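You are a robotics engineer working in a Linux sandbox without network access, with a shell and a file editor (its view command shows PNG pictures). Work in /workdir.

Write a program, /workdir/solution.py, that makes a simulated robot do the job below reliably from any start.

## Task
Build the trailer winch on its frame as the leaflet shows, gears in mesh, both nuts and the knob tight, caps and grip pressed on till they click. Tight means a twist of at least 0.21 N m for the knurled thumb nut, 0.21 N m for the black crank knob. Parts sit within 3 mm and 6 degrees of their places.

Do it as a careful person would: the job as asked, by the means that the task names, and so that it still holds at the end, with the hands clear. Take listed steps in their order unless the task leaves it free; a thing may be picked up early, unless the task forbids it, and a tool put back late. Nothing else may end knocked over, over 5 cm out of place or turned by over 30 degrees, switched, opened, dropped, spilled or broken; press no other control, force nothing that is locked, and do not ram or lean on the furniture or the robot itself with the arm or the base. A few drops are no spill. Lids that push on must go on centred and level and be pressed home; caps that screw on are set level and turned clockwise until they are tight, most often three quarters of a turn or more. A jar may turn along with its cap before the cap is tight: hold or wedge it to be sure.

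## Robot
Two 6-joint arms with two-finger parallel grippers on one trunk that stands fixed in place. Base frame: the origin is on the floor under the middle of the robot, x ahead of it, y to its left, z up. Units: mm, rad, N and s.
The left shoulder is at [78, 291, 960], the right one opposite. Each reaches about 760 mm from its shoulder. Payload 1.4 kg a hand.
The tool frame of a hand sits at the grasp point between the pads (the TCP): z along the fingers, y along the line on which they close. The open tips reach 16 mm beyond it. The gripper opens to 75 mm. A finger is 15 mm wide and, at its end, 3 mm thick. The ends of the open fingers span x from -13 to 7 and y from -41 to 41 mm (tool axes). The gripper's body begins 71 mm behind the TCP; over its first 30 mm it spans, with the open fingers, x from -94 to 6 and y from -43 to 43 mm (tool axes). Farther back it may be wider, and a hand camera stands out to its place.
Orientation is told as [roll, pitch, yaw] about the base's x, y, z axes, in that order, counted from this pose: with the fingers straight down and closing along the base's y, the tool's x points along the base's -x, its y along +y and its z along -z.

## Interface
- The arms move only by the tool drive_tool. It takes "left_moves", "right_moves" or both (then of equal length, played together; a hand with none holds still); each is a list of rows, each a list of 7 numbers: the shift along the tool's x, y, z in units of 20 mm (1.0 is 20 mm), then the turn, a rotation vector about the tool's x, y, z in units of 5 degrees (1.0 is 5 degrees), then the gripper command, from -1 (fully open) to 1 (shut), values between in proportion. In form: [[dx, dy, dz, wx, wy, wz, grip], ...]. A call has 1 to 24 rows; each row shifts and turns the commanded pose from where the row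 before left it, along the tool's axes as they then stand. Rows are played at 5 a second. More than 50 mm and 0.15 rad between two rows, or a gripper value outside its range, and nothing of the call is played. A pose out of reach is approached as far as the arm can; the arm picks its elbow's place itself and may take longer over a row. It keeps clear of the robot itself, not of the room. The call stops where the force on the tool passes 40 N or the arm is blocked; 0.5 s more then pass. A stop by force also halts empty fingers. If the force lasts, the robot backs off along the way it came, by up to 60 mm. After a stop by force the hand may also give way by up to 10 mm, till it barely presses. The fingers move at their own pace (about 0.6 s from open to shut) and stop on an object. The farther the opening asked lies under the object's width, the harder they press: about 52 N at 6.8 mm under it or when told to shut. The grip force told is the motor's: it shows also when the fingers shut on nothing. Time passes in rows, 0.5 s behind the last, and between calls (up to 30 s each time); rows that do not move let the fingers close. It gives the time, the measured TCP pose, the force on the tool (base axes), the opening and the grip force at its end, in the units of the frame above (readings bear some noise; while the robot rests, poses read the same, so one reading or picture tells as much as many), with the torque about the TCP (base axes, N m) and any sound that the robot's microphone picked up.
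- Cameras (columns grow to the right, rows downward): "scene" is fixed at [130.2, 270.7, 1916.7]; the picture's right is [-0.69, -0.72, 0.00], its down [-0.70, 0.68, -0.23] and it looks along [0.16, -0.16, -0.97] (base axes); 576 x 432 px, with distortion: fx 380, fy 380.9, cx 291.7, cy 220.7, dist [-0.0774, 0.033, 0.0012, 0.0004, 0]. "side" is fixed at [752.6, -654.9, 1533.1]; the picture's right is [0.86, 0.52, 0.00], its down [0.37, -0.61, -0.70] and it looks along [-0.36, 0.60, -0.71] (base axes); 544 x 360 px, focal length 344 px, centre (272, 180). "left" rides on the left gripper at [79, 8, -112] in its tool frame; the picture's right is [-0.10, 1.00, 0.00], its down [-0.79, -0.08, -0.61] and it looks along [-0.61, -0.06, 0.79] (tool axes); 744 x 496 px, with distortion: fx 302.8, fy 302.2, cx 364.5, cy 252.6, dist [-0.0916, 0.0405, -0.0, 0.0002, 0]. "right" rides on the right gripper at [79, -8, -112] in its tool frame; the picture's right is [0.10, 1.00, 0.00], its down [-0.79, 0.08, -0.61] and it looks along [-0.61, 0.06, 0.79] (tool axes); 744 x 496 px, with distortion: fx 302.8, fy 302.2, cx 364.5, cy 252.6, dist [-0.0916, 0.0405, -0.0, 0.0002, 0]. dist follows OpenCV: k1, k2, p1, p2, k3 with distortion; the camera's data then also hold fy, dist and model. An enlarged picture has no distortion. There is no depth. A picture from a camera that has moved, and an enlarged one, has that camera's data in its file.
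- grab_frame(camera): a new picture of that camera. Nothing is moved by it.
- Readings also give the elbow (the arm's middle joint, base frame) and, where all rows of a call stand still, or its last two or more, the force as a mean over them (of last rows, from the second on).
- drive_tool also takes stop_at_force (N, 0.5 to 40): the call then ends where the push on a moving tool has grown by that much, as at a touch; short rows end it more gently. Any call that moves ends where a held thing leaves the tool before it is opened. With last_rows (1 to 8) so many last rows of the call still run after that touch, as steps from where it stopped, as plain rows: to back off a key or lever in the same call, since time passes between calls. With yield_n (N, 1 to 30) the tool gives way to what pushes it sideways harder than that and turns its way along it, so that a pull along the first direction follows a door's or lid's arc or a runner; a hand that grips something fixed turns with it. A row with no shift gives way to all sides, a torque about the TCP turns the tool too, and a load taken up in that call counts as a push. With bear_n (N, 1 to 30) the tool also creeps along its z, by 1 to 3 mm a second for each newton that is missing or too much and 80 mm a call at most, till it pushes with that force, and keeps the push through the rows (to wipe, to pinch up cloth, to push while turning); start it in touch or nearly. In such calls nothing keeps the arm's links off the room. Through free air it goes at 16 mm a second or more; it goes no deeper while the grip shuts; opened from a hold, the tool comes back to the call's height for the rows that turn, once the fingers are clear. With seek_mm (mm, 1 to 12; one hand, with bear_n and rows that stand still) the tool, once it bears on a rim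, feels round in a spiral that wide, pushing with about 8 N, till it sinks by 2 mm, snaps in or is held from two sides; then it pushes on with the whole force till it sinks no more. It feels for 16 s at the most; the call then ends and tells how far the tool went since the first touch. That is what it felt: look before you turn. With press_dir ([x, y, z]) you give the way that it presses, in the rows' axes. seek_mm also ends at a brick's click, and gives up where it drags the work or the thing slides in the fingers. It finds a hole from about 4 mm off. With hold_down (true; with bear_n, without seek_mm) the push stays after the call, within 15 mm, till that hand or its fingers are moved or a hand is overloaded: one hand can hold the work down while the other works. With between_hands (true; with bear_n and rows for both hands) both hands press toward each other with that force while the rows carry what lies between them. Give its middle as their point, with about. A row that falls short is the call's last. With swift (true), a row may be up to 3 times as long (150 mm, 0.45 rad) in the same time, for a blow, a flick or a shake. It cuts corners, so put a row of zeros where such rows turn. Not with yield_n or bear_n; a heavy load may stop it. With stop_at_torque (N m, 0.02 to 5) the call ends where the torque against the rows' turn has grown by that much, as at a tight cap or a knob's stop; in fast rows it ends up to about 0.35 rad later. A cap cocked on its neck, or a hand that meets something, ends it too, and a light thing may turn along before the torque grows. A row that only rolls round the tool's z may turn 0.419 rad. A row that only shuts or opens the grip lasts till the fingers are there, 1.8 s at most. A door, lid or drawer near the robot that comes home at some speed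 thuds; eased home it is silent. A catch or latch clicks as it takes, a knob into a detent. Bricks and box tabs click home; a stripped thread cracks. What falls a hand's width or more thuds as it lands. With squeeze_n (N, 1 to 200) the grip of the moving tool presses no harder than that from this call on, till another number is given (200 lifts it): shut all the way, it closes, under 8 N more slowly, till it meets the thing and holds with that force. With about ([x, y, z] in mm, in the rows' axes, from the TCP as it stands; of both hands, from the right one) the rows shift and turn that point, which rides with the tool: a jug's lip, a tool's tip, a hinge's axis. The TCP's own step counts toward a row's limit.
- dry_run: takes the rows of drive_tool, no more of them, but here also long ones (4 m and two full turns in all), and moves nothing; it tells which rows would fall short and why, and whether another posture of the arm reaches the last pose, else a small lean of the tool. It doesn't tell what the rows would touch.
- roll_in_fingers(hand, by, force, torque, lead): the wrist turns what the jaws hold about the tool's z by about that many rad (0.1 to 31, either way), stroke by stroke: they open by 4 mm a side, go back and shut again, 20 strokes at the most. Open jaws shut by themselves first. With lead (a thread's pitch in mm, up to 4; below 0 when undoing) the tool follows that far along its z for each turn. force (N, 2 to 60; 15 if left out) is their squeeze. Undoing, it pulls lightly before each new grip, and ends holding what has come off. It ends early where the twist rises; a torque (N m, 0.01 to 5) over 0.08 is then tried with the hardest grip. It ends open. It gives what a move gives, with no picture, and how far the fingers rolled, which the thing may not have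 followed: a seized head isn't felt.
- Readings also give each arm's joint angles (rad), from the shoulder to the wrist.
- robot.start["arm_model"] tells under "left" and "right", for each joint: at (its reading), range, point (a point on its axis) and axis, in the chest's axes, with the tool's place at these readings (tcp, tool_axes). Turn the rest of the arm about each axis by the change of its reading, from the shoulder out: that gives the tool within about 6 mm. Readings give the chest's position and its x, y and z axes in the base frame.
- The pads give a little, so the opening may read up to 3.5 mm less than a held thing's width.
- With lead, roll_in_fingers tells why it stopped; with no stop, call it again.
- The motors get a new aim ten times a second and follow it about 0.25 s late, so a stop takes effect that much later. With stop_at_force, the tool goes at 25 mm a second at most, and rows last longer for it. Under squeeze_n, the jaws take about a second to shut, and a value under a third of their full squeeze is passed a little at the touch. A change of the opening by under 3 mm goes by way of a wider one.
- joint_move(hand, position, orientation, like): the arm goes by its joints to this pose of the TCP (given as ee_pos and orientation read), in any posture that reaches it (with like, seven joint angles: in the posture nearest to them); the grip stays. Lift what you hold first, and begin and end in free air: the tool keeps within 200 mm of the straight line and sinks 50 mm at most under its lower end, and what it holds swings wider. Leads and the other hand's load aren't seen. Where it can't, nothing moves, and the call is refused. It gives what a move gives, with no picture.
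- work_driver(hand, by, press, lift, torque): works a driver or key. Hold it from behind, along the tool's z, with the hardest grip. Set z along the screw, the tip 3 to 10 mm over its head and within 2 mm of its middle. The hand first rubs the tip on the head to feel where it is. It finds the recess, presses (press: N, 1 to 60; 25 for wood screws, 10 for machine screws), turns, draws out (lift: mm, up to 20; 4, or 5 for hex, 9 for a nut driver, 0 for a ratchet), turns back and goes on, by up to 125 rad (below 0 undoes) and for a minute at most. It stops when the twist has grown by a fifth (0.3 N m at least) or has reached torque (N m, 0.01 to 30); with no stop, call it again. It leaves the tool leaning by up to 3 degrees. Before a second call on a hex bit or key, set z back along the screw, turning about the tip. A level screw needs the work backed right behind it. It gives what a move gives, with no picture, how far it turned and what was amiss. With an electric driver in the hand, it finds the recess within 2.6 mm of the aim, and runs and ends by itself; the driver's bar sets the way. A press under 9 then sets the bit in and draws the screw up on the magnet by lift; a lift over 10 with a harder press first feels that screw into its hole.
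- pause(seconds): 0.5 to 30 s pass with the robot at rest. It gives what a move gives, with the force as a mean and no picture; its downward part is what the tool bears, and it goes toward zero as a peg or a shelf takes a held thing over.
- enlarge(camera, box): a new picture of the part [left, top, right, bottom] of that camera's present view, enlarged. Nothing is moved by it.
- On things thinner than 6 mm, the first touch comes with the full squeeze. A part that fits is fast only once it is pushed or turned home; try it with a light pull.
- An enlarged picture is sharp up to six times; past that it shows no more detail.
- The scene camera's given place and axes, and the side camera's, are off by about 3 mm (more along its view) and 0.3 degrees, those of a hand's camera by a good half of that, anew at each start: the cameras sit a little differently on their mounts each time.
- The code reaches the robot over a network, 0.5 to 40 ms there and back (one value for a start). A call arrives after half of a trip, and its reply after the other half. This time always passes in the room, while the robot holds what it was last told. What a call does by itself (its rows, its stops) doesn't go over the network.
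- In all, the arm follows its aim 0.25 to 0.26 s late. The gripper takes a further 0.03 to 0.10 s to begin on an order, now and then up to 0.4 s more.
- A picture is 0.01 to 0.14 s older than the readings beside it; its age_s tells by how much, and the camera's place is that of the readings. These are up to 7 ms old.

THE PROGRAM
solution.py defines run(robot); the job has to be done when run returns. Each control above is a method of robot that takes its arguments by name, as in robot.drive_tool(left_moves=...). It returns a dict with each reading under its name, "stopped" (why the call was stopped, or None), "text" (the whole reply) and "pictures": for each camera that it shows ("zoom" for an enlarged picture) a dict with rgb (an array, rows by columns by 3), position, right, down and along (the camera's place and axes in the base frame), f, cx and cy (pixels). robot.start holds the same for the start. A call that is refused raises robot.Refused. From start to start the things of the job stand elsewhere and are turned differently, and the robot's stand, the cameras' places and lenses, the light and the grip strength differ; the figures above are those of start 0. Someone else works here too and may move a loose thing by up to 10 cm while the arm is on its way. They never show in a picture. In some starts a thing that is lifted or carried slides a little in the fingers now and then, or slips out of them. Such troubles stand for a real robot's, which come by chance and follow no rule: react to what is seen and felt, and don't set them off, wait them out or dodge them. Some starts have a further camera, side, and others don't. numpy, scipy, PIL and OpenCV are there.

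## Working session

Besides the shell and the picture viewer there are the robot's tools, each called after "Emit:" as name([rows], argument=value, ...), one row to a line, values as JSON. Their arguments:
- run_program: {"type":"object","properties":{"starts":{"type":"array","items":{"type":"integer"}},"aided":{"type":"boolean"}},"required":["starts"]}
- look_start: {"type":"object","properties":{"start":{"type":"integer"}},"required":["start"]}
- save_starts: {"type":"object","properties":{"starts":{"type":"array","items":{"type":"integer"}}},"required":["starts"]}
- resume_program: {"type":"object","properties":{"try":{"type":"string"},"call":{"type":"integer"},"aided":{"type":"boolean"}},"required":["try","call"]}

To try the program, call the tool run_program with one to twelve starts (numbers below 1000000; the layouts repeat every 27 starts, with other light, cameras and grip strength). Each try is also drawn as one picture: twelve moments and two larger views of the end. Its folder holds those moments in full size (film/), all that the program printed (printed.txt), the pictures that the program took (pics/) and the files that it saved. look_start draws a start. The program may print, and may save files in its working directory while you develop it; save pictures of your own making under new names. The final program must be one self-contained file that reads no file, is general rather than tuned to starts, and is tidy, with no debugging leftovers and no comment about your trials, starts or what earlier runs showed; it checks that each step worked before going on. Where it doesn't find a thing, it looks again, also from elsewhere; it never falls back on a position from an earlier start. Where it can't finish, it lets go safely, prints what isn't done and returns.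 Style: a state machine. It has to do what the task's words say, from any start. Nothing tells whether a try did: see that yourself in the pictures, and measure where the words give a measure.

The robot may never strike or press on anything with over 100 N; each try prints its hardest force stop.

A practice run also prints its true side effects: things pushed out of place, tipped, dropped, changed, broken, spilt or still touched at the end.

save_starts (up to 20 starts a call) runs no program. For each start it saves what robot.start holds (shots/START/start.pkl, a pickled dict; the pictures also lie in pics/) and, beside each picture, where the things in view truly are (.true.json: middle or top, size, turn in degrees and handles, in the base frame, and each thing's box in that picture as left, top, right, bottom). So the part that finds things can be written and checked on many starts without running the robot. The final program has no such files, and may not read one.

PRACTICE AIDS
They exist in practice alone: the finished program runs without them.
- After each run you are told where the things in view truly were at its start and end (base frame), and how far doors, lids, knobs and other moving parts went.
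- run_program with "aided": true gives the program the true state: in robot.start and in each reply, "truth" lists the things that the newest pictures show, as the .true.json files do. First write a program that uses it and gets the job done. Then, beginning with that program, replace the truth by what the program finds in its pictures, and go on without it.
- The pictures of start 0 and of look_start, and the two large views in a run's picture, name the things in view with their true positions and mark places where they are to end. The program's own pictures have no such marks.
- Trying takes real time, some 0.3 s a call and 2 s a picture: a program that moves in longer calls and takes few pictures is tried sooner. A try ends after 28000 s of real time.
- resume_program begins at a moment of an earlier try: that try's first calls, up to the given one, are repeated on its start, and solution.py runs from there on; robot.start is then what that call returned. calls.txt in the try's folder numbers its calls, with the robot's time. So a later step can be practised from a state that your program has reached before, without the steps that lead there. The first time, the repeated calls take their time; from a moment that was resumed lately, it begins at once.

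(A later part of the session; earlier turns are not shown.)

```bash
cd /workdir; wc -l src/*.py dev/*.py; ls runs | tail -10
```

```text
   150 src/a_geometry.py
   178 src/b_shapes.py
   177 src/c_parts.py
   215 src/d_vision.py
   136 src/e_survey.py
    64 src/f_tracker.py
   315 src/g_arm.py
   221 src/h_scene.py
   157 src/i_routes.py
   235 src/j_plans.py
    70 src/k_steps.py
   255 src/l_skills.py
   219 src/m_fastening.py
   172 src/n_main.py
    41 dev/arm0.py
    14 dev/c1.py
    36 dev/c2.py
    20 dev/c3.py
     5 dev/c4.py
    29 dev/cam.py
    15 dev/drv.py
     9 dev/ed.py
    43 dev/fake.py
    38 dev/fing.py
    17 dev/g1.py
    60 dev/hook.py
    39 dev/kin.py
    14 dev/leaf.py
    15 dev/m1.py
     9 dev/m2.py
    13 dev/m3.py
    10 dev/ortho.py
    13 dev/p1.py
    24 dev/p2.py
     6 dev/r1.py
    19 dev/r2.py
    16 dev/r3.py
    15 dev/r4.py
    20 dev/rp.py
     8 dev/s1.py
    12 dev/sheet.py
    40 dev/shp.py
    30 dev/t1.py
     8 dev/t2.py
    23 dev/t3.py
    23 dev/t4.py
    18 dev/t5.py
    32 dev/t6.py
    15 dev/t7.py
     7 dev/t8.py
    32 dev/tune.py
    11 dev/util.py
  3363 total
019_start2
019_start5
020_start2
021_start2
022_start0
022_start1
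022_start18
022_start2
022_start5
022_start9
```

```bash
cd /workdir; cat src/a_geometry.py src/b_shapes.py src/c_parts.py
```

```text
"""Builds the trailer winch on its frame, step by step as the leaflet shows."""
import contextlib
import functools
import itertools
from dataclasses import dataclass

import cv2
import numpy as np
from scipy.linalg import block_diag
from scipy.spatial import ConvexHull
from scipy.spatial.distance import cdist
from scipy.spatial.transform import Rotation

cv2.setNumThreads(1)

# ---------------------------------------------------------------- geometry
# Lengths are in mm, angles in rad, and a pose is a 4 x 4 matrix.

DEG = np.pi / 180
UP = np.array([0.0, 0.0, 1.0])
FINGERS_DOWN = np.diag([-1.0, 1.0, -1.0])
BENCH_Z = 740.0


def rx(a):
    c, s = np.cos(a), np.sin(a)
    return np.array([[1, 0, 0], [0, c, -s], [0, s, c]])


def ry(a):
    c, s = np.cos(a), np.sin(a)
    return np.array([[c, 0, s], [0, 1, 0], [-s, 0, c]])


def rz(a):
    c, s = np.cos(a), np.sin(a)
    return np.array([[c, -s, 0], [s, c, 0], [0, 0, 1]])


def rot(vector):
    return cv2.Rodrigues(np.array(vector, float))[0]


def rotvec(matrix):
    m = np.array(matrix[:3, :3])
    half = np.array([m[2, 1] - m[1, 2], m[0, 2] - m[2, 0], m[1, 0] - m[0, 1]]) / 2
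    sine, cosine = np.linalg.norm(half), (np.trace(m) - 1) / 2
    if cosine < -0.9:
        return cv2.Rodrigues(m)[0].ravel()
    return half * (np.arctan2(sine, cosine) / sine if sine > 1e-12 else 1.0)


def pose(position=(0, 0, 0), axes=None):
    out = np.eye(4)
    out[:3, 3] = position
    if axes is not None:
        out[:3, :3] = axes
    return out


def upright(x, y, z, yaw=0.0):
    return pose((x, y, z), rz(yaw))


def inv(p):
    return pose(-p[:3, :3].T @ p[:3, 3], p[:3, :3].T)


def apply(p, points):
    return np.asarray(points, float) @ p[:3, :3].T + p[:3, 3]


def shifted(p, by):
    return pose(by) @ p


def raised(p, height):
    return shifted(p, UP * height)


def turned(p, centre, axes):
    """The pose p after a turn about a point, both given in p's outer frame."""
    return pose(centre, axes) @ pose(-np.asarray(centre, float)) @ p


def nudge(step):
    """A small motion (shift, rotation vector) as a pose."""
    return pose(step[:3], rot(step[3:]))


def step_of(p):
    return np.r_[p[:3, 3], rotvec(p)]


def adjoint(p):
    """Maps a small motion in p's axes to the same motion in the outer frame."""
    out = np.zeros((6, 6))
    out[:3, :3] = out[3:, 3:] = p[:3, :3]
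    out[:3, 3:] = np.cross(p[:3, 3], p[:3, :3].T).T
    return out


def spread(*deviations):
    return np.diag(np.square(deviations, dtype=float))


def between(a, b, share):
    return pose(a[:3, 3] + (b[:3, 3] - a[:3, 3]) * share,
                a[:3, :3] @ rot(rotvec(inv(a) @ b) * share))


def distance_between(a, b, lever):
    """How far apart two poses are, their turn counted at that lever."""
    return norm(step_of(inv(a) @ b) * np.repeat([1, lever], 3))


def yaw_of(p):
    return np.arctan2(p[1, 0] - p[0, 1], p[0, 0] + p[1, 1])


def bearing(v):
    return np.arctan2(v[1], v[0])


def lean_of(p):
    return np.arccos(np.clip(p[2, 2], -1, 1))


def wrap(angle, period=2 * np.pi):
    return (angle + period / 2) % period - period / 2


def norm(v):
    return np.linalg.norm(v, axis=-1)


def unit(v):
    return v / np.maximum(norm(v), 1e-9)[..., None]


def note(*what):  # DEV
    print(*what)  # DEV


def checkpoint(*what):  # DEV
    pass  # DEV


def show(*what):  # DEV
    pass  # DEV
from a_geometry import *


# ------------------------------------------------------------------ shapes

def polar(radii, angles, at=(0, 0)):
    return np.stack([radii * np.cos(angles), radii * np.sin(angles)], -1) + at


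def circle(radius, at=(0, 0)):
    return polar(radius, np.arange(0, 360, 4) * DEG, at)


def hexagon(across):
    return polar(across / np.sqrt(3), np.arange(30, 390, 60) * DEG)


def rounded(length, width, radius=0.0, at=(0, 0)):
    x, y = length / 2 - radius, width / 2 - radius
    arc = np.linspace(0, 90, 9 if radius else 1)
    return np.vstack([polar(radius, (arc + 90 * i) * DEG, corner) for i, corner
                      in enumerate([(x, y), (-x, y), (-x, -y), (x, -y)])]) + at


def gear(count, tip, root, widths, phase=0.0):
    flank = list(zip(widths, (tip, (tip + root) / 2, root)))
    return toothed(count, [(-w, r) for w, r in flank[::-1]] + flank, phase)


def lobed(radius, depth):
    angles = np.arange(0, 360, 3) * DEG
    return polar(radius - depth * (1 - np.sin(5 * angles)) / 2, angles)


def toothed(count, profile, phase=0.0):
    """An outline that repeats a profile of (share of the pitch, radius)."""
    share, radii = np.array(profile).T
    angles = (np.arange(count)[:, None] + share).ravel() * 2 * np.pi / count
    return polar(np.tile(radii, count), angles + phase)


class Shape:
    """The edges that a camera sees on a thing, and the solids that it fills."""

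    def __init__(self, spacing=0.7):
        self.spacing = spacing
        self.rims = np.zeros((0, 4, 3))   # point, direction, normals of the two faces
        self.flanks = np.zeros((0, 4))    # point on a rod's axis, radius
        self.rods = np.zeros((0, 5))      # x, y, radius, foot, top
        self.boxes = np.zeros((0, 6))     # low corner, high corner
        self.hulls = []                   # planes of convex bodies that only hide things
        self.patches = []                 # colour, points on a top face that has it

    def rim(self, outline, z, face=1):
        """A level edge round an anticlockwise outline, on a top (1) or an underside (-1)."""
        corners = np.c_[outline, np.full(len(outline), z)]
        legs = np.roll(corners, -1, 0) - corners
        run = np.r_[0, np.cumsum(norm(legs))]
        at = np.arange(self.spacing / 2, run[-1], self.spacing)
        leg = np.searchsorted(run, at) - 1
        way = unit(legs)[leg]
        new = [corners[leg] + way * (at - run[leg])[:, None], way,
               np.cross(way, UP), np.tile(face * UP, (len(at), 1))]
        self.rims = np.vstack([self.rims, np.stack(new, 1)])
        return self

    def wire(self, *corners):
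        for a, b in itertools.pairwise(np.array(corners, float)):
            points = np.linspace(a, b, int(norm(b - a) / self.spacing) + 3)[1:-1]
            self.rims = np.vstack([self.rims, [[p, unit(b - a), UP, -UP] for p in points]])
        return self

    def prism(self, outline, foot, top):
        walls = np.cross(unit(np.c_[np.roll(outline, -1, 0) - outline, 0 * outline[:, 0]]), UP)
        for corner, before, after in zip(outline, np.roll(walls, 1, 0), walls):
            if np.cross(before, after)[2] > 0 and before @ after < 0.6:
                self.rims = np.vstack([self.rims, [
                    [(*corner, z), UP, before, after]
                    for z in np.arange(foot + 0.8, top - 0.8, self.spacing)]])
        return self.rim(outline, foot, -1).rim(outline, top)

    def holes(self, z, *radii, at=(0, 0)):
        for radius in radii:
            self.rim(circle(radius, at), z)
        return self

    def paint(self, colour, outline, z):
        self.patches.append((colour, np.c_[outline, np.full(len(outline), z)][::3]))
        return self

    def flank(self, radius, foot, top, at=(0, 0)):
        new = [(*at, z, radius) for z in np.arange(foot + 0.8, top - 0.8, self.spacing)]
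        self.flanks = np.vstack([self.flanks, *new])
        return self

    def core(self, radius, foot, top, at=(0, 0)):
        self.rods = np.vstack([self.rods, (*at, radius, foot, top)])
        return self

    def rod(self, radius, foot, top, at=(0, 0)):
        self.prism(circle(radius, at), foot, top)
        return self.flank(radius, foot, top, at).core(radius, foot, top, at)

    def pin(self, radius, foot, top, end, taper, at=(0, 0)):
        """A rod that narrows to the radius `end` over its last `taper` mm."""
        self.rim(circle(radius, at), foot, -1).rim(circle(end, at), top)
        self.flank(radius, foot, top - taper, at).core(radius, foot, top - taper, at)
        return self.core(end, top - taper - 1, top, at)

    def box(self, low, high):
        self.boxes = np.vstack([self.boxes, (*low, *high)])
        return self

    def hull(self, corners):
        self.hulls.append(np.unique(ConvexHull(corners).equations.round(4), axis=0))
        return self

    def slab(self, length, width, radius, foot, top, at=(0, 0)):
        self.prism(rounded(length, width, radius, at), foot, top)
        for half in {(length / 2, width / 2 - radius), (length / 2 - radius, width / 2)}:
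            self.box((*np.subtract(at, half), foot), (*np.add(at, half), top))
        return self

    def bounds(self):
        x, y, r, foot, top = self.rods.T
        solids = np.vstack([self.boxes, np.c_[x - r, y - r, foot, x + r, y + r, top]])
        return np.array([solids[:, :3].min(0), solids[:, 3:].max(0)])

    @property
    def height(self):
        return self.bounds[1, 2]

    def edges_from(self, eye):
        """Points and directions of all edges, with the rods' flanks as seen from there."""
        centre, radius = self.flanks[:, :3], self.flanks[:, 3:]
        away = (eye - centre) * (1, 1, 0)
        share = np.minimum(radius / np.maximum(norm(away), 1e-6)[:, None], 1)
        base = centre + unit(away) * radius * share
        side = np.cross(UP, unit(away)) * radius * np.sqrt(1 - share ** 2)
        facing = np.sum(self.rims[:, 2:] * (eye - self.rims[:, :1]), 2).max(1) > 0
        return (np.vstack([self.rims[facing, 0], base + side, base - side]),
                np.vstack([self.rims[facing, 1], np.tile(UP, (2 * len(base), 1))]))

    def hides(self, points, eye, margin):
        """Which points lie behind the solids, these grown by the margin."""
        ray = eye - points
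        ray[np.abs(ray) < 1e-6] = 1e-6
        hidden = np.zeros(len(points), bool)
        flat = np.sum(ray[:, :2] ** 2, 1)
        for x, y, radius, foot, top in self.rods:
            a = (foot - margin - points[:, 2]) / ray[:, 2]
            b = (top + margin - points[:, 2]) / ray[:, 2]
            enter, leave = np.maximum(np.minimum(a, b), 0), np.minimum(np.maximum(a, b), 1)
            off = points[:, :2] - (x, y)
            near = np.clip(-np.sum(off * ray[:, :2], 1) / flat, enter, leave)
            hidden |= (enter < leave) & (norm(off + ray[:, :2] * near[:, None]) < radius + margin)
        for box in self.boxes:
            a, b = (box[:3] - margin - points) / ray, (box[3:] + margin - points) / ray
            enter = np.maximum(np.minimum(a, b).max(1), 0)
            hidden |= enter < np.minimum(np.maximum(a, b).min(1), 1)
        for planes in self.hulls:
            rate = ray @ planes[:, :3].T
            cut = -(points @ planes[:, :3].T + planes[:, 3] - 0.5) / rate
            hidden |= np.where(rate < 0, cut, 0).max(1).clip(0) < np.where(rate > 0, cut, 1).min(1)
        return hidden

    def distance(self, points):
        """How far each point lies outside the solids."""
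        best = np.full(len(points), np.inf)
        for x, y, radius, foot, top in self.rods:
            out = np.c_[norm(points[:, :2] - (x, y)) - radius,
                        np.maximum(foot - points[:, 2], points[:, 2] - top)]
            best = np.minimum(best, norm(np.maximum(out, 0)) + np.minimum(out.max(1), 0))
        for box in self.boxes:
            out = np.maximum(box[:3] - points, points - box[3:])
            best = np.minimum(best, norm(np.maximum(out, 0)) + np.minimum(out.max(1), 0))
        return best
from b_shapes import *

# ------------------------------------------------------------------- parts
# A thing's origin is at its foot, on the axis of its hole. The frame's lies on top of its
# plate, with x from the left stud to the right one.

FRAME_HEIGHT = 24.0
LEFT_STUD, AXLE, BEARING, RIGHT_STUD = (-105, 0), (-30, 0), (32.5, 0), (105, 0)
PAWL_POST, STOP_PIN = (72, -20), (52, -31)
CRANK_PIN = (115, 0)
STAND_PEGS = ((-28, 0), (28, 0))


def frame_shape():
    s = Shape(1.0).slab(270, 120, 3, -FRAME_HEIGHT, -4).slab(249.8, 113.9, 12, -4, 0)
    s.rim(rounded(55, 14, 0, (62, 40)), 0.3).holes(0, 7.25, at=BEARING)
    for screw in itertools.product((-110, 110), (-44, 44)):
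        s.holes(1.5, 4.4, at=screw)
    for stud in (LEFT_STUD, RIGHT_STUD):
        s.pin(4, 0, 84.7, 2.5, 3, stud)
    s.pin(6, 0, 83.5, 4.8, 1.2, AXLE).pin(3, 0, 19.3, 2.2, 0.8, STOP_PIN)
    s.pin(8, 0, 11.7, 7.3, 0.8, PAWL_POST).pin(4, 11.7, 29.6, 3, 1.2, PAWL_POST)
    return s.paint("white", rounded(230, 104, 20), 0)


def drum_shape():
    s = Shape().prism(gear(40, 52.5, 47, (0.08, 0.205, 0.32)), 0, 8).core(47, 0, 8)
    s.rod(27, 8, 51).holes(51, 10.7, 7.15)
    return s.paint("brass", circle(41), 8).paint("blue", circle(19), 51)


def shaft_shape():
    s = Shape().rod(7, 0, 16).prism(gear(10, 15, 9.4, (0.05, 0.19, 0.3), 90 * DEG), 16, 26)
    s.core(9.4, 16, 26).prism(hexagon(15), 26, 37).core(7.5, 26, 37).rod(7, 37, 110)
    return s.prism(hexagon(10), 110, 119).core(5, 110, 119).pin(3.75, 119, 130, 2.5, 1.5)


def ring_shape():
    s = Shape().prism(toothed(12, [(0, 18), (0.06, 14.6)]), 0, 10).core(14.6, 0, 10)
    return s.rim(hexagon(16.3), 10).paint("black", circle(12), 10)


def pawl_shape():
    outline = np.vstack([polar(9, np.linspace(-129.5, 129.5, 60) * DEG), (-34.9, 1), (-34.9, -1)])
    s = Shape().prism(outline, 0, 10).core(9, 0, 10).holes(10, 4.55)
    for x, half in ((-14, 5), (-22, 3.4), (-29, 2), (-34.5, 0.9)):
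        s.box((x, -half, 0), (0, half, 10))
    return s.paint("red", np.vstack([circle(6.8), rounded(18, 2, 1, (-17, 0))]), 10)


def plate_shape():
    s = Shape(1.0).slab(250, 48, 12, 0, 4)
    for at, radius in ((LEFT_STUD, 4.5), (AXLE, 6.3), (BEARING, 9.85), (RIGHT_STUD, 4.5)):
        s.holes(4, radius, at=at)
    return s.paint("white", rounded(230, 36, 15), 4)


def crank_shape():
    outline = rounded(138.3, 26, 6.3, (56.15, 0))
    outline[:, 1] -= 2.9 * np.sign(outline[:, 1]) * (outline[:, 0] > 50)
    s = Shape().prism(outline, 0, 10).rim(hexagon(10.6), 10).pin(5, 10, 50, 4.2, 1, CRANK_PIN)
    s.box((-11, -11.3, 0), (50, 11.3, 10)).box((40, -9.6, 0), (122, 9.6, 10))
    return s.paint("white", rounded(85, 10, 5, (55, 0)), 10)


def nut_shape():
    s = Shape().core(9.5, 0, 5).rim(circle(14.2), 5.2, -1).flank(14.3, 5, 13).core(14, 5, 12.6)
    s.holes(12.8, 14.2).core(13.2, 5, 14).holes(14, 4.95)
    return s.paint("brass", circle(9), 14)


def knob_shape():
    s = Shape().core(8.3, 0, 5).rim(lobed(17, 3), 5, -1).rim(lobed(16.3, 3), 15.8)
    for lobe in polar(11, np.arange(18, 360, 72) * DEG):
        s.flank(6, 5, 15, lobe).core(5.9, 5, 15, lobe)
    s.core(13, 5, 16).holes(16, 8.45, 4.55)
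    return s.paint("black", circle(11), 16).paint("brass", circle(6.6), 16)


def stand_shape():
    s = Shape(1.0).slab(100, 40, 0, 0, 6)
    for peg in STAND_PEGS:
        s.core(9, 6, 19, peg).pin(5.1, 19, 25.2, 4, 1, peg)
    return s.paint("wood", rounded(10, 30, 5), 6)


def rack_shape():
    s = Shape(1.0).box((-67, -10, 0), (67, 10, 6))
    return s.slab(12, 80, 0, 0, 14, (-67, 0)).slab(12, 80, 0, 0, 14, (67, 0))


def leaflet_shape():
    s = Shape()
    for z in range(0, 300, 30):
        s.box((-220, 0.45 * z - 2, z), (220, 250, z + 30))
    return s


# A finger's cross-sections in tool axes: z, least x and thickness.
FINGER = np.array([(16, -5, 3.2), (4, -16, 4.8), (-11, -29, 7.5), (-25, -42, 12.5), (-39, -60, 17.5),
                   (-50, -96, 22.5), (-66, -96, 23)], float)


def finger_shape(side):
    s = Shape()
    for wire in (((-41.7, 1.57, -24.8), (-16.2, -0.13, 3.2)), ((-3.4, 0, 15.95), (4.6, 0, 15.95)),
                 ((6.6, 0.3, 14.85), (6.6, 2.4, 14.85)), ((6.1, 4.78, 4.2), (6.1, 7.44, -10.8)),
                 ((6.1, 8.1, -12.8), (6.1, 13.1, -24.8))):
        s.wire(*np.multiply(wire, (1, side, 1)))
    for sections in (FINGER[:3], FINGER[2:5], FINGER[4:]):
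        s.hull([(x, side * y, z) for z, back, thick in sections for x in (back, 7) for y in (0, thick)])
    return s


def palm_shape():
    s = Shape().box((-95, -44, -91), (7, 44, -66)).core(32, -200, -91, (-44, 0))
    return s.box((68, -25, -142), (104, 25, -104)).box((0, -16, -130), (70, 16, -100))


SHAPES = {
    "finger": finger_shape(1),
    "thumb": finger_shape(-1),
    "palm": palm_shape(),
    "frame": frame_shape(),
    "washer": Shape().rod(16, 0, 2.5).holes(2.5, 7.15).paint("white", circle(11.5), 2.5),
    "drum": drum_shape(),
    "cheek": Shape().rod(40, 0, 1.8).rod(12.85, 1.8, 12).holes(12, 7.1)
                    .paint("brass", circle(30), 1.8),
    "shaft": shaft_shape(),
    "ring": ring_shape(),
    "pawl": pawl_shape(),
    "yellow cap": Shape().pin(8, 0, 11.6, 7.35, 1.5).paint("yellow", circle(4), 11.6),
    "tube": Shape().rod(9.5, 0, 70).holes(70, 4.6).paint("white", circle(7), 70),
    "plate": plate_shape(),
    "bush": Shape().rod(8.8, 0, 3.85).rod(13.5, 3.85, 12.6).holes(12.6, 7)
                   .paint("bronze", circle(10.2), 12.6),
    "nut": nut_shape(),
    "blue cap": Shape().pin(11, 0, 13.4, 10.4, 1.5).paint("blue", circle(6), 13.4),
    "crank": crank_shape(),
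    "knob": knob_shape(),
    "grip": Shape().pin(12.5, 0, 62, 10.6, 3).paint("black", circle(6), 62),
    "stand": stand_shape(),
    "rack": rack_shape(),
    "block": Shape(1.0).slab(50, 50, 0, 0, 20).paint("wood", circle(20), 20),
    "leaflet": leaflet_shape(),
    "trunk": Shape().box((-200, -420, 0), (165, 420, 1300)),
}
# The turn after which a thing looks the same again; the others are round.
PERIODS = {kind: degrees * DEG for kind, degrees in dict(
    frame=360, drum=9, shaft=180, ring=60, pawl=360, plate=360, crank=360, knob=72,
    stand=180, rack=180, block=90).items()}


@dataclass(eq=False)
class Thing:
    kind: str
    local: np.ndarray         # its pose on its carrier
    carrier: object = None    # an arm, another thing, or None for the bench

    @property
    def shape(self):
        return SHAPES[self.kind]

    @property
    def pose(self):
        return self.local if self.carrier is None else self.carrier.pose @ self.local

    @property
    def at(self):
        return self.pose[:3, 3]

    def slopes(self):
        """How it moves in the base frame with each of its unknowns."""
        return adjoint(self.pose)

    def correct(self, step):
        self.local = self.local @ nudge(step)
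```

```bash
cd /workdir; cat src/d_vision.py src/e_survey.py src/f_tracker.py
```

```text
from c_parts import *


# ------------------------------------------------------------------ vision

# Ranges of log(red / green), log(green / blue) and log(brightness), less the bench's.
GLARE = ((0.02, 0.22), (-0.13, 0.45), (0.55, 3))
COLOURS = {
    "bench": [((-0.04, 0.035), (-0.055, 0.035), (-3, 0.3))],
    "white": [((0.03, 0.14), (-0.18, 0.03), (0.1, 3))],
    "black": [((0.08, 0.22), (-0.38, -0.08), (-3, 0.1))],
    "red": [((0.45, 1.3), (-0.2, 0.05), (-3, 3))],
    "blue": [((-0.5, 0.0), (-0.9, -0.3), (-3, 3))],
    "yellow": [((0.1, 0.33), (0.45, 1.1), (-3, 3))],
    "wood": [((0.2, 0.33), (0.12, 0.26), (-3, 3))],
    "brass": [((0.05, 0.31), (0.24, 0.55), (-3, 3)), GLARE],
    "bronze": [((0.25, 0.55), (0.08, 0.45), (-3, 3)), GLARE],
}


class View:
    """A picture with its lens, and the pose that its camera is believed to have."""

    def __init__(self, picture):
        self.rgb = np.asarray(picture["rgb"], np.float32)
        self.size = np.array(self.rgb.shape[1::-1])
        self.focal = np.array([picture["f"], picture.get("fy", picture["f"])])
        self.centre = np.array([picture["cx"], picture["cy"]]) - 0.5
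        self.dist = np.array(picture.get("dist", np.zeros(5)), float)
        u, _, v = np.linalg.svd(np.array([picture[k] for k in ("right", "down", "along")]).T)
        self.camera = pose(picture["position"], u @ v)
        self._grain = {}

    def pixels(self, points):
        return self.lens(apply(inv(self.camera), points))

    def lens(self, local):
        xy = local[..., :2] / np.maximum(local[..., 2:], 1.0)
        if self.dist.any():
            k1, k2, p1, p2, k3 = self.dist
            x, y = xy[..., 0], xy[..., 1]
            r2 = np.minimum(x * x + y * y, 9)
            gain = 1 + r2 * (k1 + r2 * (k2 + r2 * k3))
            xy = np.stack([x * gain + 2 * p1 * x * y + p2 * (r2 + 2 * x * x),
                           y * gain + p1 * (r2 + 2 * y * y) + 2 * p2 * x * y], -1)
        return xy * self.focal + self.centre

    def ground(self, pixels, z):
        """Where the rays through these pixels of an undistorted picture reach that height."""
        xy = (np.asarray(pixels, float) - self.centre) / self.focal
        rays = np.concatenate([xy, np.ones_like(xy[..., :1])], -1) @ self.camera[:3, :3].T
        return self.camera[:3, 3] + rays * (z - self.camera[2, 3]) / rays[..., 2:]

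    def inside(self, pixels, margin=4):
        return np.all((pixels >= margin) & (pixels <= self.size - 1 - margin), -1)

    def sample(self, pixels, image=None):
        grid = np.asarray(pixels, np.float32).reshape(len(pixels), -1, 2)
        out = cv2.remap(self.rgb if image is None else image, grid, None,
                        cv2.INTER_LINEAR, borderMode=cv2.BORDER_REPLICATE)
        return out.reshape(*pixels.shape[:-1], -1)

    def tones(self):
        red, green, blue = np.log(cv2.blur(self.rgb, (3, 3)) + 8).transpose(2, 0, 1)
        tones = np.dstack([red - green, green - blue, (red + green + blue) / 3])
        few = tones[::4, ::4].reshape(-1, 3)
        bench = (few[:, 0] < 0.02) & (few[:, 1] > 0.02) & (few[:, 1] - few[:, 0] > 0.1)
        return tones - np.median(few[bench] if bench.any() else few, 0)

    @staticmethod
    def likeness(tones, colour):
        """How much these tones are of that colour, from 0 to 1."""
        boxes = np.array(COLOURS[colour], np.float32).transpose(0, 2, 1)
        beyond = [np.maximum(low - tones, tones - high).max(-1) for low, high in boxes]
        return np.clip(1 - np.min(beyond, 0) / 0.03, 0, 1)

    def colour_match(self, thing):
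        return np.mean([
            self.likeness(self.sample(self.pixels(apply(thing.pose, points)), self.tones),
                          colour).mean() for colour, points in thing.shape.patches] or [1])

    def edge_field(self):
        """Sharp edges at each pixel, as cos and sin of the doubled angle; shadows are soft."""
        soft = cv2.GaussianBlur(self.rgb, (0, 0), 0.9)
        gx = cv2.Sobel(soft, -1, 1, 0, scale=0.125)
        gy = cv2.Sobel(soft, -1, 0, 1, scale=0.125)
        field = np.dstack([np.sum(gx * gx - gy * gy, 2), np.sum(2 * gx * gy, 2)])
        sharp = sum(np.sum(g * (g - 1.15 * cv2.GaussianBlur(g, (0, 0), 2.5)), 2) for g in (gx, gy))
        sharp = np.maximum(sharp, 0)
        peak = cv2.dilate(sharp, np.ones((3, 3), np.uint8))
        return unit(field) * (sharp / (peak + 12.0))[..., None]

    def grain(self, blur):
        if blur not in self._grain:
            self._grain[blur] = cv2.GaussianBlur(self.edge_field, (0, 0), blur) * (0.6 + 0.7 * blur)
        return self._grain[blur]

    def edges_of(self, things, others=(), gap=3.0):
        """The things' edges that show in this picture: points, directions and owners."""
        eye = self.camera[:3, 3]
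        found = [(np.zeros((0, 3)), np.zeros((0, 3)), np.zeros(0, int))]
        for index, thing in enumerate(things):
            points, ways = thing.shape.edges_from(apply(inv(thing.pose), eye))
            points, ways = apply(thing.pose, points), ways @ thing.pose[:3, :3].T
            at = self.pixels(points)
            keep = self.inside(at) & ((points - eye) @ self.camera[:3, 2] > 25)
            run = norm(self.pixels(points + ways * thing.shape.spacing) - at) * keep
            keep &= np.diff(np.floor(np.cumsum(run) / gap), prepend=0) > 0
            found.append((points[keep], ways[keep], np.full(keep.sum(), index)))
        points, ways, owner = (np.concatenate(part) for part in zip(*found))
        for index, thing in enumerate([*things, *(t for t in others if t not in things)]):
            back = inv(thing.pose)
            keep = ~thing.shape.hides(apply(back, points), apply(back, eye), -0.3)
            points, ways, owner = points[keep], ways[keep], owner[keep]
        return points, ways, owner

    def normals(self, points, ways):
        at = self.pixels(points)
        along = unit(self.pixels(points + ways * 0.2) - at)
        return at, along[..., ::-1] * (1, -1)

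    def support(self, points, ways, blur=0.8):
        """How well the picture bears out each edge point, from -1 to 1."""
        at, n = self.normals(points, ways)
        field = self.sample(at, self.grain(blur))
        agree = field[..., 0] * (n[..., 0] ** 2 - n[..., 1] ** 2) + field[..., 1] * 2 * n.prod(-1)
        return np.minimum(agree, 1) * self.inside(at, 1)

    def backing(self, thing, others=(), blur=0.8):
        points, ways, _ = self.edges_of([thing], others)
        return self.support(points, ways, blur).mean() if len(points) > 8 else 0.0

    def crossings(self, at, normal, reach):
        """Offset of the likeliest edge across each point, and how sure that is."""
        steps = np.arange(-reach - 2, reach + 2.1, 0.5)
        line = at[:, None] + normal[:, None] * steps[:, None]
        along = normal[:, None, ::-1] * (1, -1)
        profile = sum(self.sample(line + along * k) for k in (-1.2, 0, 1.2)) / 3
        slope = norm(profile[:, 3:] - profile[:, :-3])
        left, middle, right = slope[:, :-2], slope[:, 1:-1], slope[:, 2:]
        bend = np.minimum(left - 2 * middle + right, -1e-3)
        offset = steps[2:-3] + 0.25 + np.clip(0.25 * (left - right) / bend, -0.25, 0.25)
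        merit = np.where((middle >= left) & (middle > right), middle, 0)
        choice = np.argmax(merit ** 0.7 * np.exp(-1.2 * (offset / reach) ** 2), 1)
        rows = np.arange(len(at))
        strength = merit[rows, choice]
        return offset[rows, choice], strength ** 2 / (strength ** 2 + 14.0 ** 2)


@dataclass
class Fit:
    step: np.ndarray      # moves the edges, in the pivot's axes, onto the picture's
    spread: np.ndarray    # the covariance that is left
    support: float


def edge_slopes(view, points, ways, pivot):
    """How many pixels each edge point moves across its edge with a motion about the pivot."""
    at, normal = view.normals(points, ways)
    probes = np.diag([0.01] * 3 + [1e-4] * 3)
    return np.stack([np.sum((view.pixels(apply(pivot @ nudge(d) @ inv(pivot), points)) - at)
                            * normal, 1) / d.max() for d in probes], 1)


def search(view, points, ways, pivot, doubt):
    """The motion about the pivot, within the doubt, that lays the edges best on the picture."""
    thin = np.s_[::len(points) // 200 + 1]
    points, ways = points[thin], ways[thin]
    root = np.linalg.cholesky(doubt)
    _, sizes, modes = np.linalg.svd(edge_slopes(view, points, ways, pivot) @ root, False)
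    sizes = np.maximum(sizes / np.sqrt(len(points)), 1e-6)
    stride = 1.2
    while np.prod(2 * np.rint(3 * sizes / stride) + 1) > 5000:
        stride *= 1.2
    counts = np.rint(3 * sizes / stride)
    tries = np.array(list(itertools.product(*(np.arange(-n, n + 1) for n in counts))))
    tries = tries * stride / sizes
    local, local_ways = apply(inv(pivot), points), ways @ pivot[:3, :3]
    while True:
        steps = tries @ modes @ root.T
        axes = (pivot[:3, :3] @ Rotation.from_rotvec(steps[:, 3:]).as_matrix()).transpose(0, 2, 1)
        support = view.support(local @ axes + apply(pivot, steps[:, None, :3]),
                               local_ways @ axes, max(round(0.7 * stride), 0.8)).mean(1)
        order = np.argsort(0.003 * np.sum(tries ** 2, 1) - support)[:40]
        if stride < 1.3:
            return steps[order[0]]
        stride /= 2
        splits = [(-1, 1) if size > stride / 4 else (0,) for size in sizes]
        offsets = np.array(list(itertools.product(*splits))) * stride / sizes / 2
        tries = (tries[order, None] + offsets).reshape(-1, 6)


def align(view, points, ways, pivot, doubt, step, reaches=(4, 3, 2, 2)):
    """Refines a motion about the pivot that moves the edges, as one body, onto the picture's."""
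    prior = np.linalg.inv(doubt)

    def moved():
        motion = pivot @ nudge(step) @ inv(pivot)
        return apply(motion, points), ways @ motion[:3, :3].T

    for reach in reaches:
        at, normal = view.normals(*moved())
        offset, sure = view.crossings(at, normal, reach)
        sure = sure * view.inside(at, 2)
        slopes = edge_slopes(view, *moved(), pivot @ pose(step[:3]))
        change = np.zeros(6)
        for scale in (0.6, 0.35, 0.25, 0.25):
            rest = (offset - slopes @ change) / (scale * reach)
            weighted = slopes.T * sure / (1 + rest ** 2 / 2) ** 2
            information = weighted @ slopes + prior
            change = np.linalg.solve(information, weighted @ offset - prior @ step)
        step = step + change
    return Fit(step, np.linalg.inv(information), float(view.support(*moved()).mean()))
from d_vision import *

# ------------------------------------------------------------------ survey

AREA = np.array([[200.0, -560.0], [1000.0, 800.0]])
MAP_SCALE = 1.4    # pixels to a mm
# A round mark on each kind of thing: its middle, the radii of its edges, a colour and its radius.
MARKS = {
    "frame": ((*BEARING, 0), [7.25], "white", 45),
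    "plate": ((*BEARING, 4), [9.85], "white", 17),
    "drum": ((0, 0, 51), [10.7, 27], "blue", 19),
    "cheek": ((0, 0, 2), [40], "brass", 30),
    "block": ((0, 0, 20), [], "wood", 21),
    "washer": ((0, 0, 2.5), [7.15, 16], "white", 11.5),
    "knob": ((0, 0, 16), [4.5, 8.45], "black", 11.5),
    "pawl": ((0, 0, 10), [4.55, 9], "red", 6.8),
    "bush": ((0, 0, 12.6), [7, 13.5], "bronze", 10.2),
    "nut": ((0, 0, 14), [4.95, 14.2], "brass", 9),
    "tube": ((0, 0, 70), [4.6, 9.5], "white", 7),
    "crank": ((0, 0, 10), [5.5], "white", 9),
    "ring": ((0, 0, 10), [8.5], "black", 12),
    "blue cap": ((0, 0, 13), [11], "blue", 6),
    "yellow cap": ((0, 0, 11), [8], "yellow", 4),
    "grip": ((0, 0, 60), [12.4], "black", 8),
}


def overhead_map(whole, tiles):
    """The enlarged tiles joined into one picture, as a camera looking straight down sees it."""
    eye = whole.camera[:3, 3]
    width, height = np.ptp(AREA, axis=0)[::-1] * MAP_SCALE
    row, column = np.mgrid[:int(height), :int(width)].astype(np.float32) + 0.5
    ground = np.dstack([AREA[1, 0] - row / MAP_SCALE, AREA[1, 1] - column / MAP_SCALE,
                        np.full(row.shape, BENCH_Z)])
    coarse = whole.sample(whole.pixels(ground))
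    rgb = coarse.copy()
    for tile in tiles:
        at = tile.pixels(ground)
        inside = tile.inside(at, 1)
        if inside.any():
            rgb[inside] = tile.sample(at)[inside]
            rgb[inside] *= np.median((coarse[inside] + 1) / (rgb[inside] + 1), 0)
    cy, cx = (AREA[1] - eye[:2]) * MAP_SCALE
    return View(dict(rgb=rgb, f=(eye[2] - BENCH_Z) * MAP_SCALE, cx=cx, cy=cy, position=eye,
                     right=(0, -1, 0), down=(-1, 0, 0), along=(0, 0, -1)))


def mark_strength(view, kind):
    """How much each pixel of the map looks like the middle of that kind's mark."""
    (_, _, z), radii, colour, colour_radius = MARKS[kind]
    scale = view.focal[0] / (view.camera[2, 3] - BENCH_Z - z)
    half = int(max(*radii, colour_radius, 0) * scale) + 3
    y, x = np.mgrid[-half:half + 1, -half:half + 1]

    def ring(radius):
        weight = np.exp(-(np.hypot(x, y) - radius * scale) ** 2)
        return weight / weight.sum()

    strength = 0.1
    if radii:
        rings, angle = np.mean([ring(r) for r in radii], 0), 2 * np.arctan2(y, x)
        strength += sum(cv2.filter2D(view.grain(0.8)[..., i], -1, rings * wave(angle))
                        for i, wave in enumerate((np.cos, np.sin)))
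    tint = cv2.filter2D(view.likeness(view.tones, colour), -1, ring(colour_radius))
    return strength * (0.2 + tint ** 2)


def best_yaw(view, thing, centre, others=(), yaws=None):
    """The thing's pose after that turn about an upright through `centre` which fits best."""
    if yaws is None:
        period = PERIODS.get(thing.kind, 0.01)
        yaws = np.arange(0, period, 1.5 / np.ptp(thing.shape.bounds[:, 0]))
    poses = [turned(thing.pose, centre, rot(thing.pose[:3, 2] * yaw)) for yaw in yaws]
    return max(poses, key=lambda p: view.backing(Thing(thing.kind, p), others, 1.3))


def find(view, kind, free, foot=BENCH_Z, count=1):
    """The things of that kind on the free part of the map, best first."""
    mark = np.array(MARKS[kind][0], float)
    strength = mark_strength(view, kind) * free
    found, best = [], strength.max()
    while len(found) < count + 3 and strength.max() > 0.5 * best:
        row, column = np.unravel_index(np.argmax(strength), strength.shape)
        share = strength[row, column] / best
        cv2.circle(strength, (column, row), int(12 * MAP_SCALE), 0, -1)
        centre = view.ground((column, row), foot + mark[2])
        thing = Thing(kind, best_yaw(view, Thing(kind, pose(centre - mark)), centre))
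        fit = align(view, *view.edges_of([thing], gap=1.5)[:2], thing.pose,
                    spread(2, 2, 0.01, 1e-4, 1e-4, 0.1), np.zeros(6))
        thing.correct(fit.step)
        found.append((share * fit.support * (0.3 + 0.7 * view.colour_match(thing)), thing))
    found.sort(key=lambda f: -f[0])
    note("find", kind, np.round([f[0] for f in found], 2))
    return [thing for merit, thing in found[:count] if merit > 0.2]


def cover(view, free, thing):
    """Takes what the thing hides off the free part of the map."""
    for x, y, radius, foot, top in thing.shape.rods:
        rim = circle(radius + 1, (x, y))
        corners = [(*p, z) for p in rim[::4] for z in (foot, top)]
        cv2.fillConvexPoly(free, hull_of(view, thing, corners), 0)
    for box in thing.shape.boxes:
        corners = list(itertools.product(*box.reshape(2, 3).T))
        cv2.fillConvexPoly(free, hull_of(view, thing, corners), 0)


def hull_of(view, thing, corners):
    return cv2.convexHull(np.rint(view.pixels(apply(thing.pose, corners))).astype(np.int32))


def outlines(mask, width):
    """The outlines of the mask's patches that are wider than that, the largest first."""
    kernel = cv2.getStructuringElement(cv2.MORPH_ELLIPSE, (int(width * MAP_SCALE) | 1,) * 2)
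    mask = cv2.morphologyEx(mask.astype(np.uint8), cv2.MORPH_OPEN, kernel)
    found, _ = cv2.findContours(mask, cv2.RETR_EXTERNAL, cv2.CHAIN_APPROX_NONE)
    return sorted(found, key=cv2.contourArea, reverse=True)


def find_bench(view):
    """The bench's top on the map, less the leaflet; its corners; and the leaflet."""
    green = view.likeness(view.tones, "bench") > 0.5
    rim = cv2.convexHull(outlines(green, 8)[0])
    free = cv2.fillConvexPoly(np.zeros(green.shape, np.uint8), rim, 1)
    sheet = max(outlines(free & ~green, 30)[:2], key=lambda o: -o[:, 0, 1].mean())
    cv2.fillPoly(free, [sheet], 0)
    points = view.ground(sheet[:, 0], BENCH_Z)
    chords = [(a, b) for a, b in zip(points[::10], np.roll(points, -300, 0)[::10])
              if unit(b - a)[1] < -0.8]
    on_line = max((np.abs((points - a) @ unit(np.cross(UP, b - a))) < 2 for a, b in chords),
                  key=np.sum)
    foot = points[on_line]
    left, right = foot[np.argmax(foot[:, 1])], foot[np.argmin(foot[:, 1])]
    leaflet = Thing("leaflet", upright(*(left + right) / 2, bearing(right - left)))
    corners = view.ground(cv2.boxPoints(cv2.minAreaRect(rim)), BENCH_Z)[:, :2]
    return free, corners, leaflet
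from e_survey import *


# ----------------------------------------------------------------- tracker

class Tracker:
    """One Kalman filter over the arms' errors, the cameras' mounts and the things' poses.

    Each of these has a pose, a carrier that it rides on, slopes() and correct(step).
    """

    def __init__(self):
        self.slots = {}
        self.doubt = np.zeros((0, 0))

    def enter(self, node, doubt):
        """Starts on something new, or afresh on something known."""
        if node not in self.slots:
            self.slots[node] = np.arange(len(doubt)) + len(self.doubt)
            self.doubt = block_diag(self.doubt, doubt)
        self.fade(self.slots[node], 0.0, doubt)

    def fade(self, slot, kept, doubt):
        self.doubt[slot] *= kept
        self.doubt[:, slot] *= kept
        self.doubt[np.ix_(slot, slot)] += doubt

    def loosen(self, node, doubt):
        self.fade(self.slots[node], 1.0, doubt)

    def slopes(self, node, seen_from, pivot):
        """How the node moves against the other one with each unknown, in the pivot's axes."""
        out = np.zeros((6, len(self.doubt)))
        for link, sign in ((node, 1), (seen_from, -1)):
            while link is not None:
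                out[:, self.slots[link]] += sign * link.slopes()
                link = link.carrier
        return adjoint(inv(pivot)) @ out

    def expect(self, slopes):
        return slopes @ self.doubt @ slopes.T

    def accept(self, slopes, step, before, after):
        """Takes in that a quantity is off by that step, its doubt falling from before to after."""
        gain = np.linalg.solve(before, slopes @ self.doubt).T
        self.doubt = self.doubt - gain @ (before - after) @ gain.T
        self.doubt = (self.doubt + self.doubt.T) / 2
        change = gain @ step
        for node, slot in self.slots.items():
            node.correct(change[slot])

    def measure(self, slopes, surprise, noise):
        before = self.expect(slopes) + noise / 2
        gain = before @ np.linalg.inv(before + noise / 2)
        self.accept(slopes, gain @ surprise, before, before - gain @ before)

    def hand_over(self, thing, carrier, place=None):
        """From now on the thing rides on that carrier, where it is or at a new place."""
        place = thing.pose if place is None else place
        change = np.eye(len(self.doubt))
        change[self.slots[thing]] = self.slopes(thing, carrier, place)
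        self.doubt = change @ self.doubt @ change.T
        thing.local = place if carrier is None else inv(carrier.pose) @ place
        thing.carrier = carrier
```

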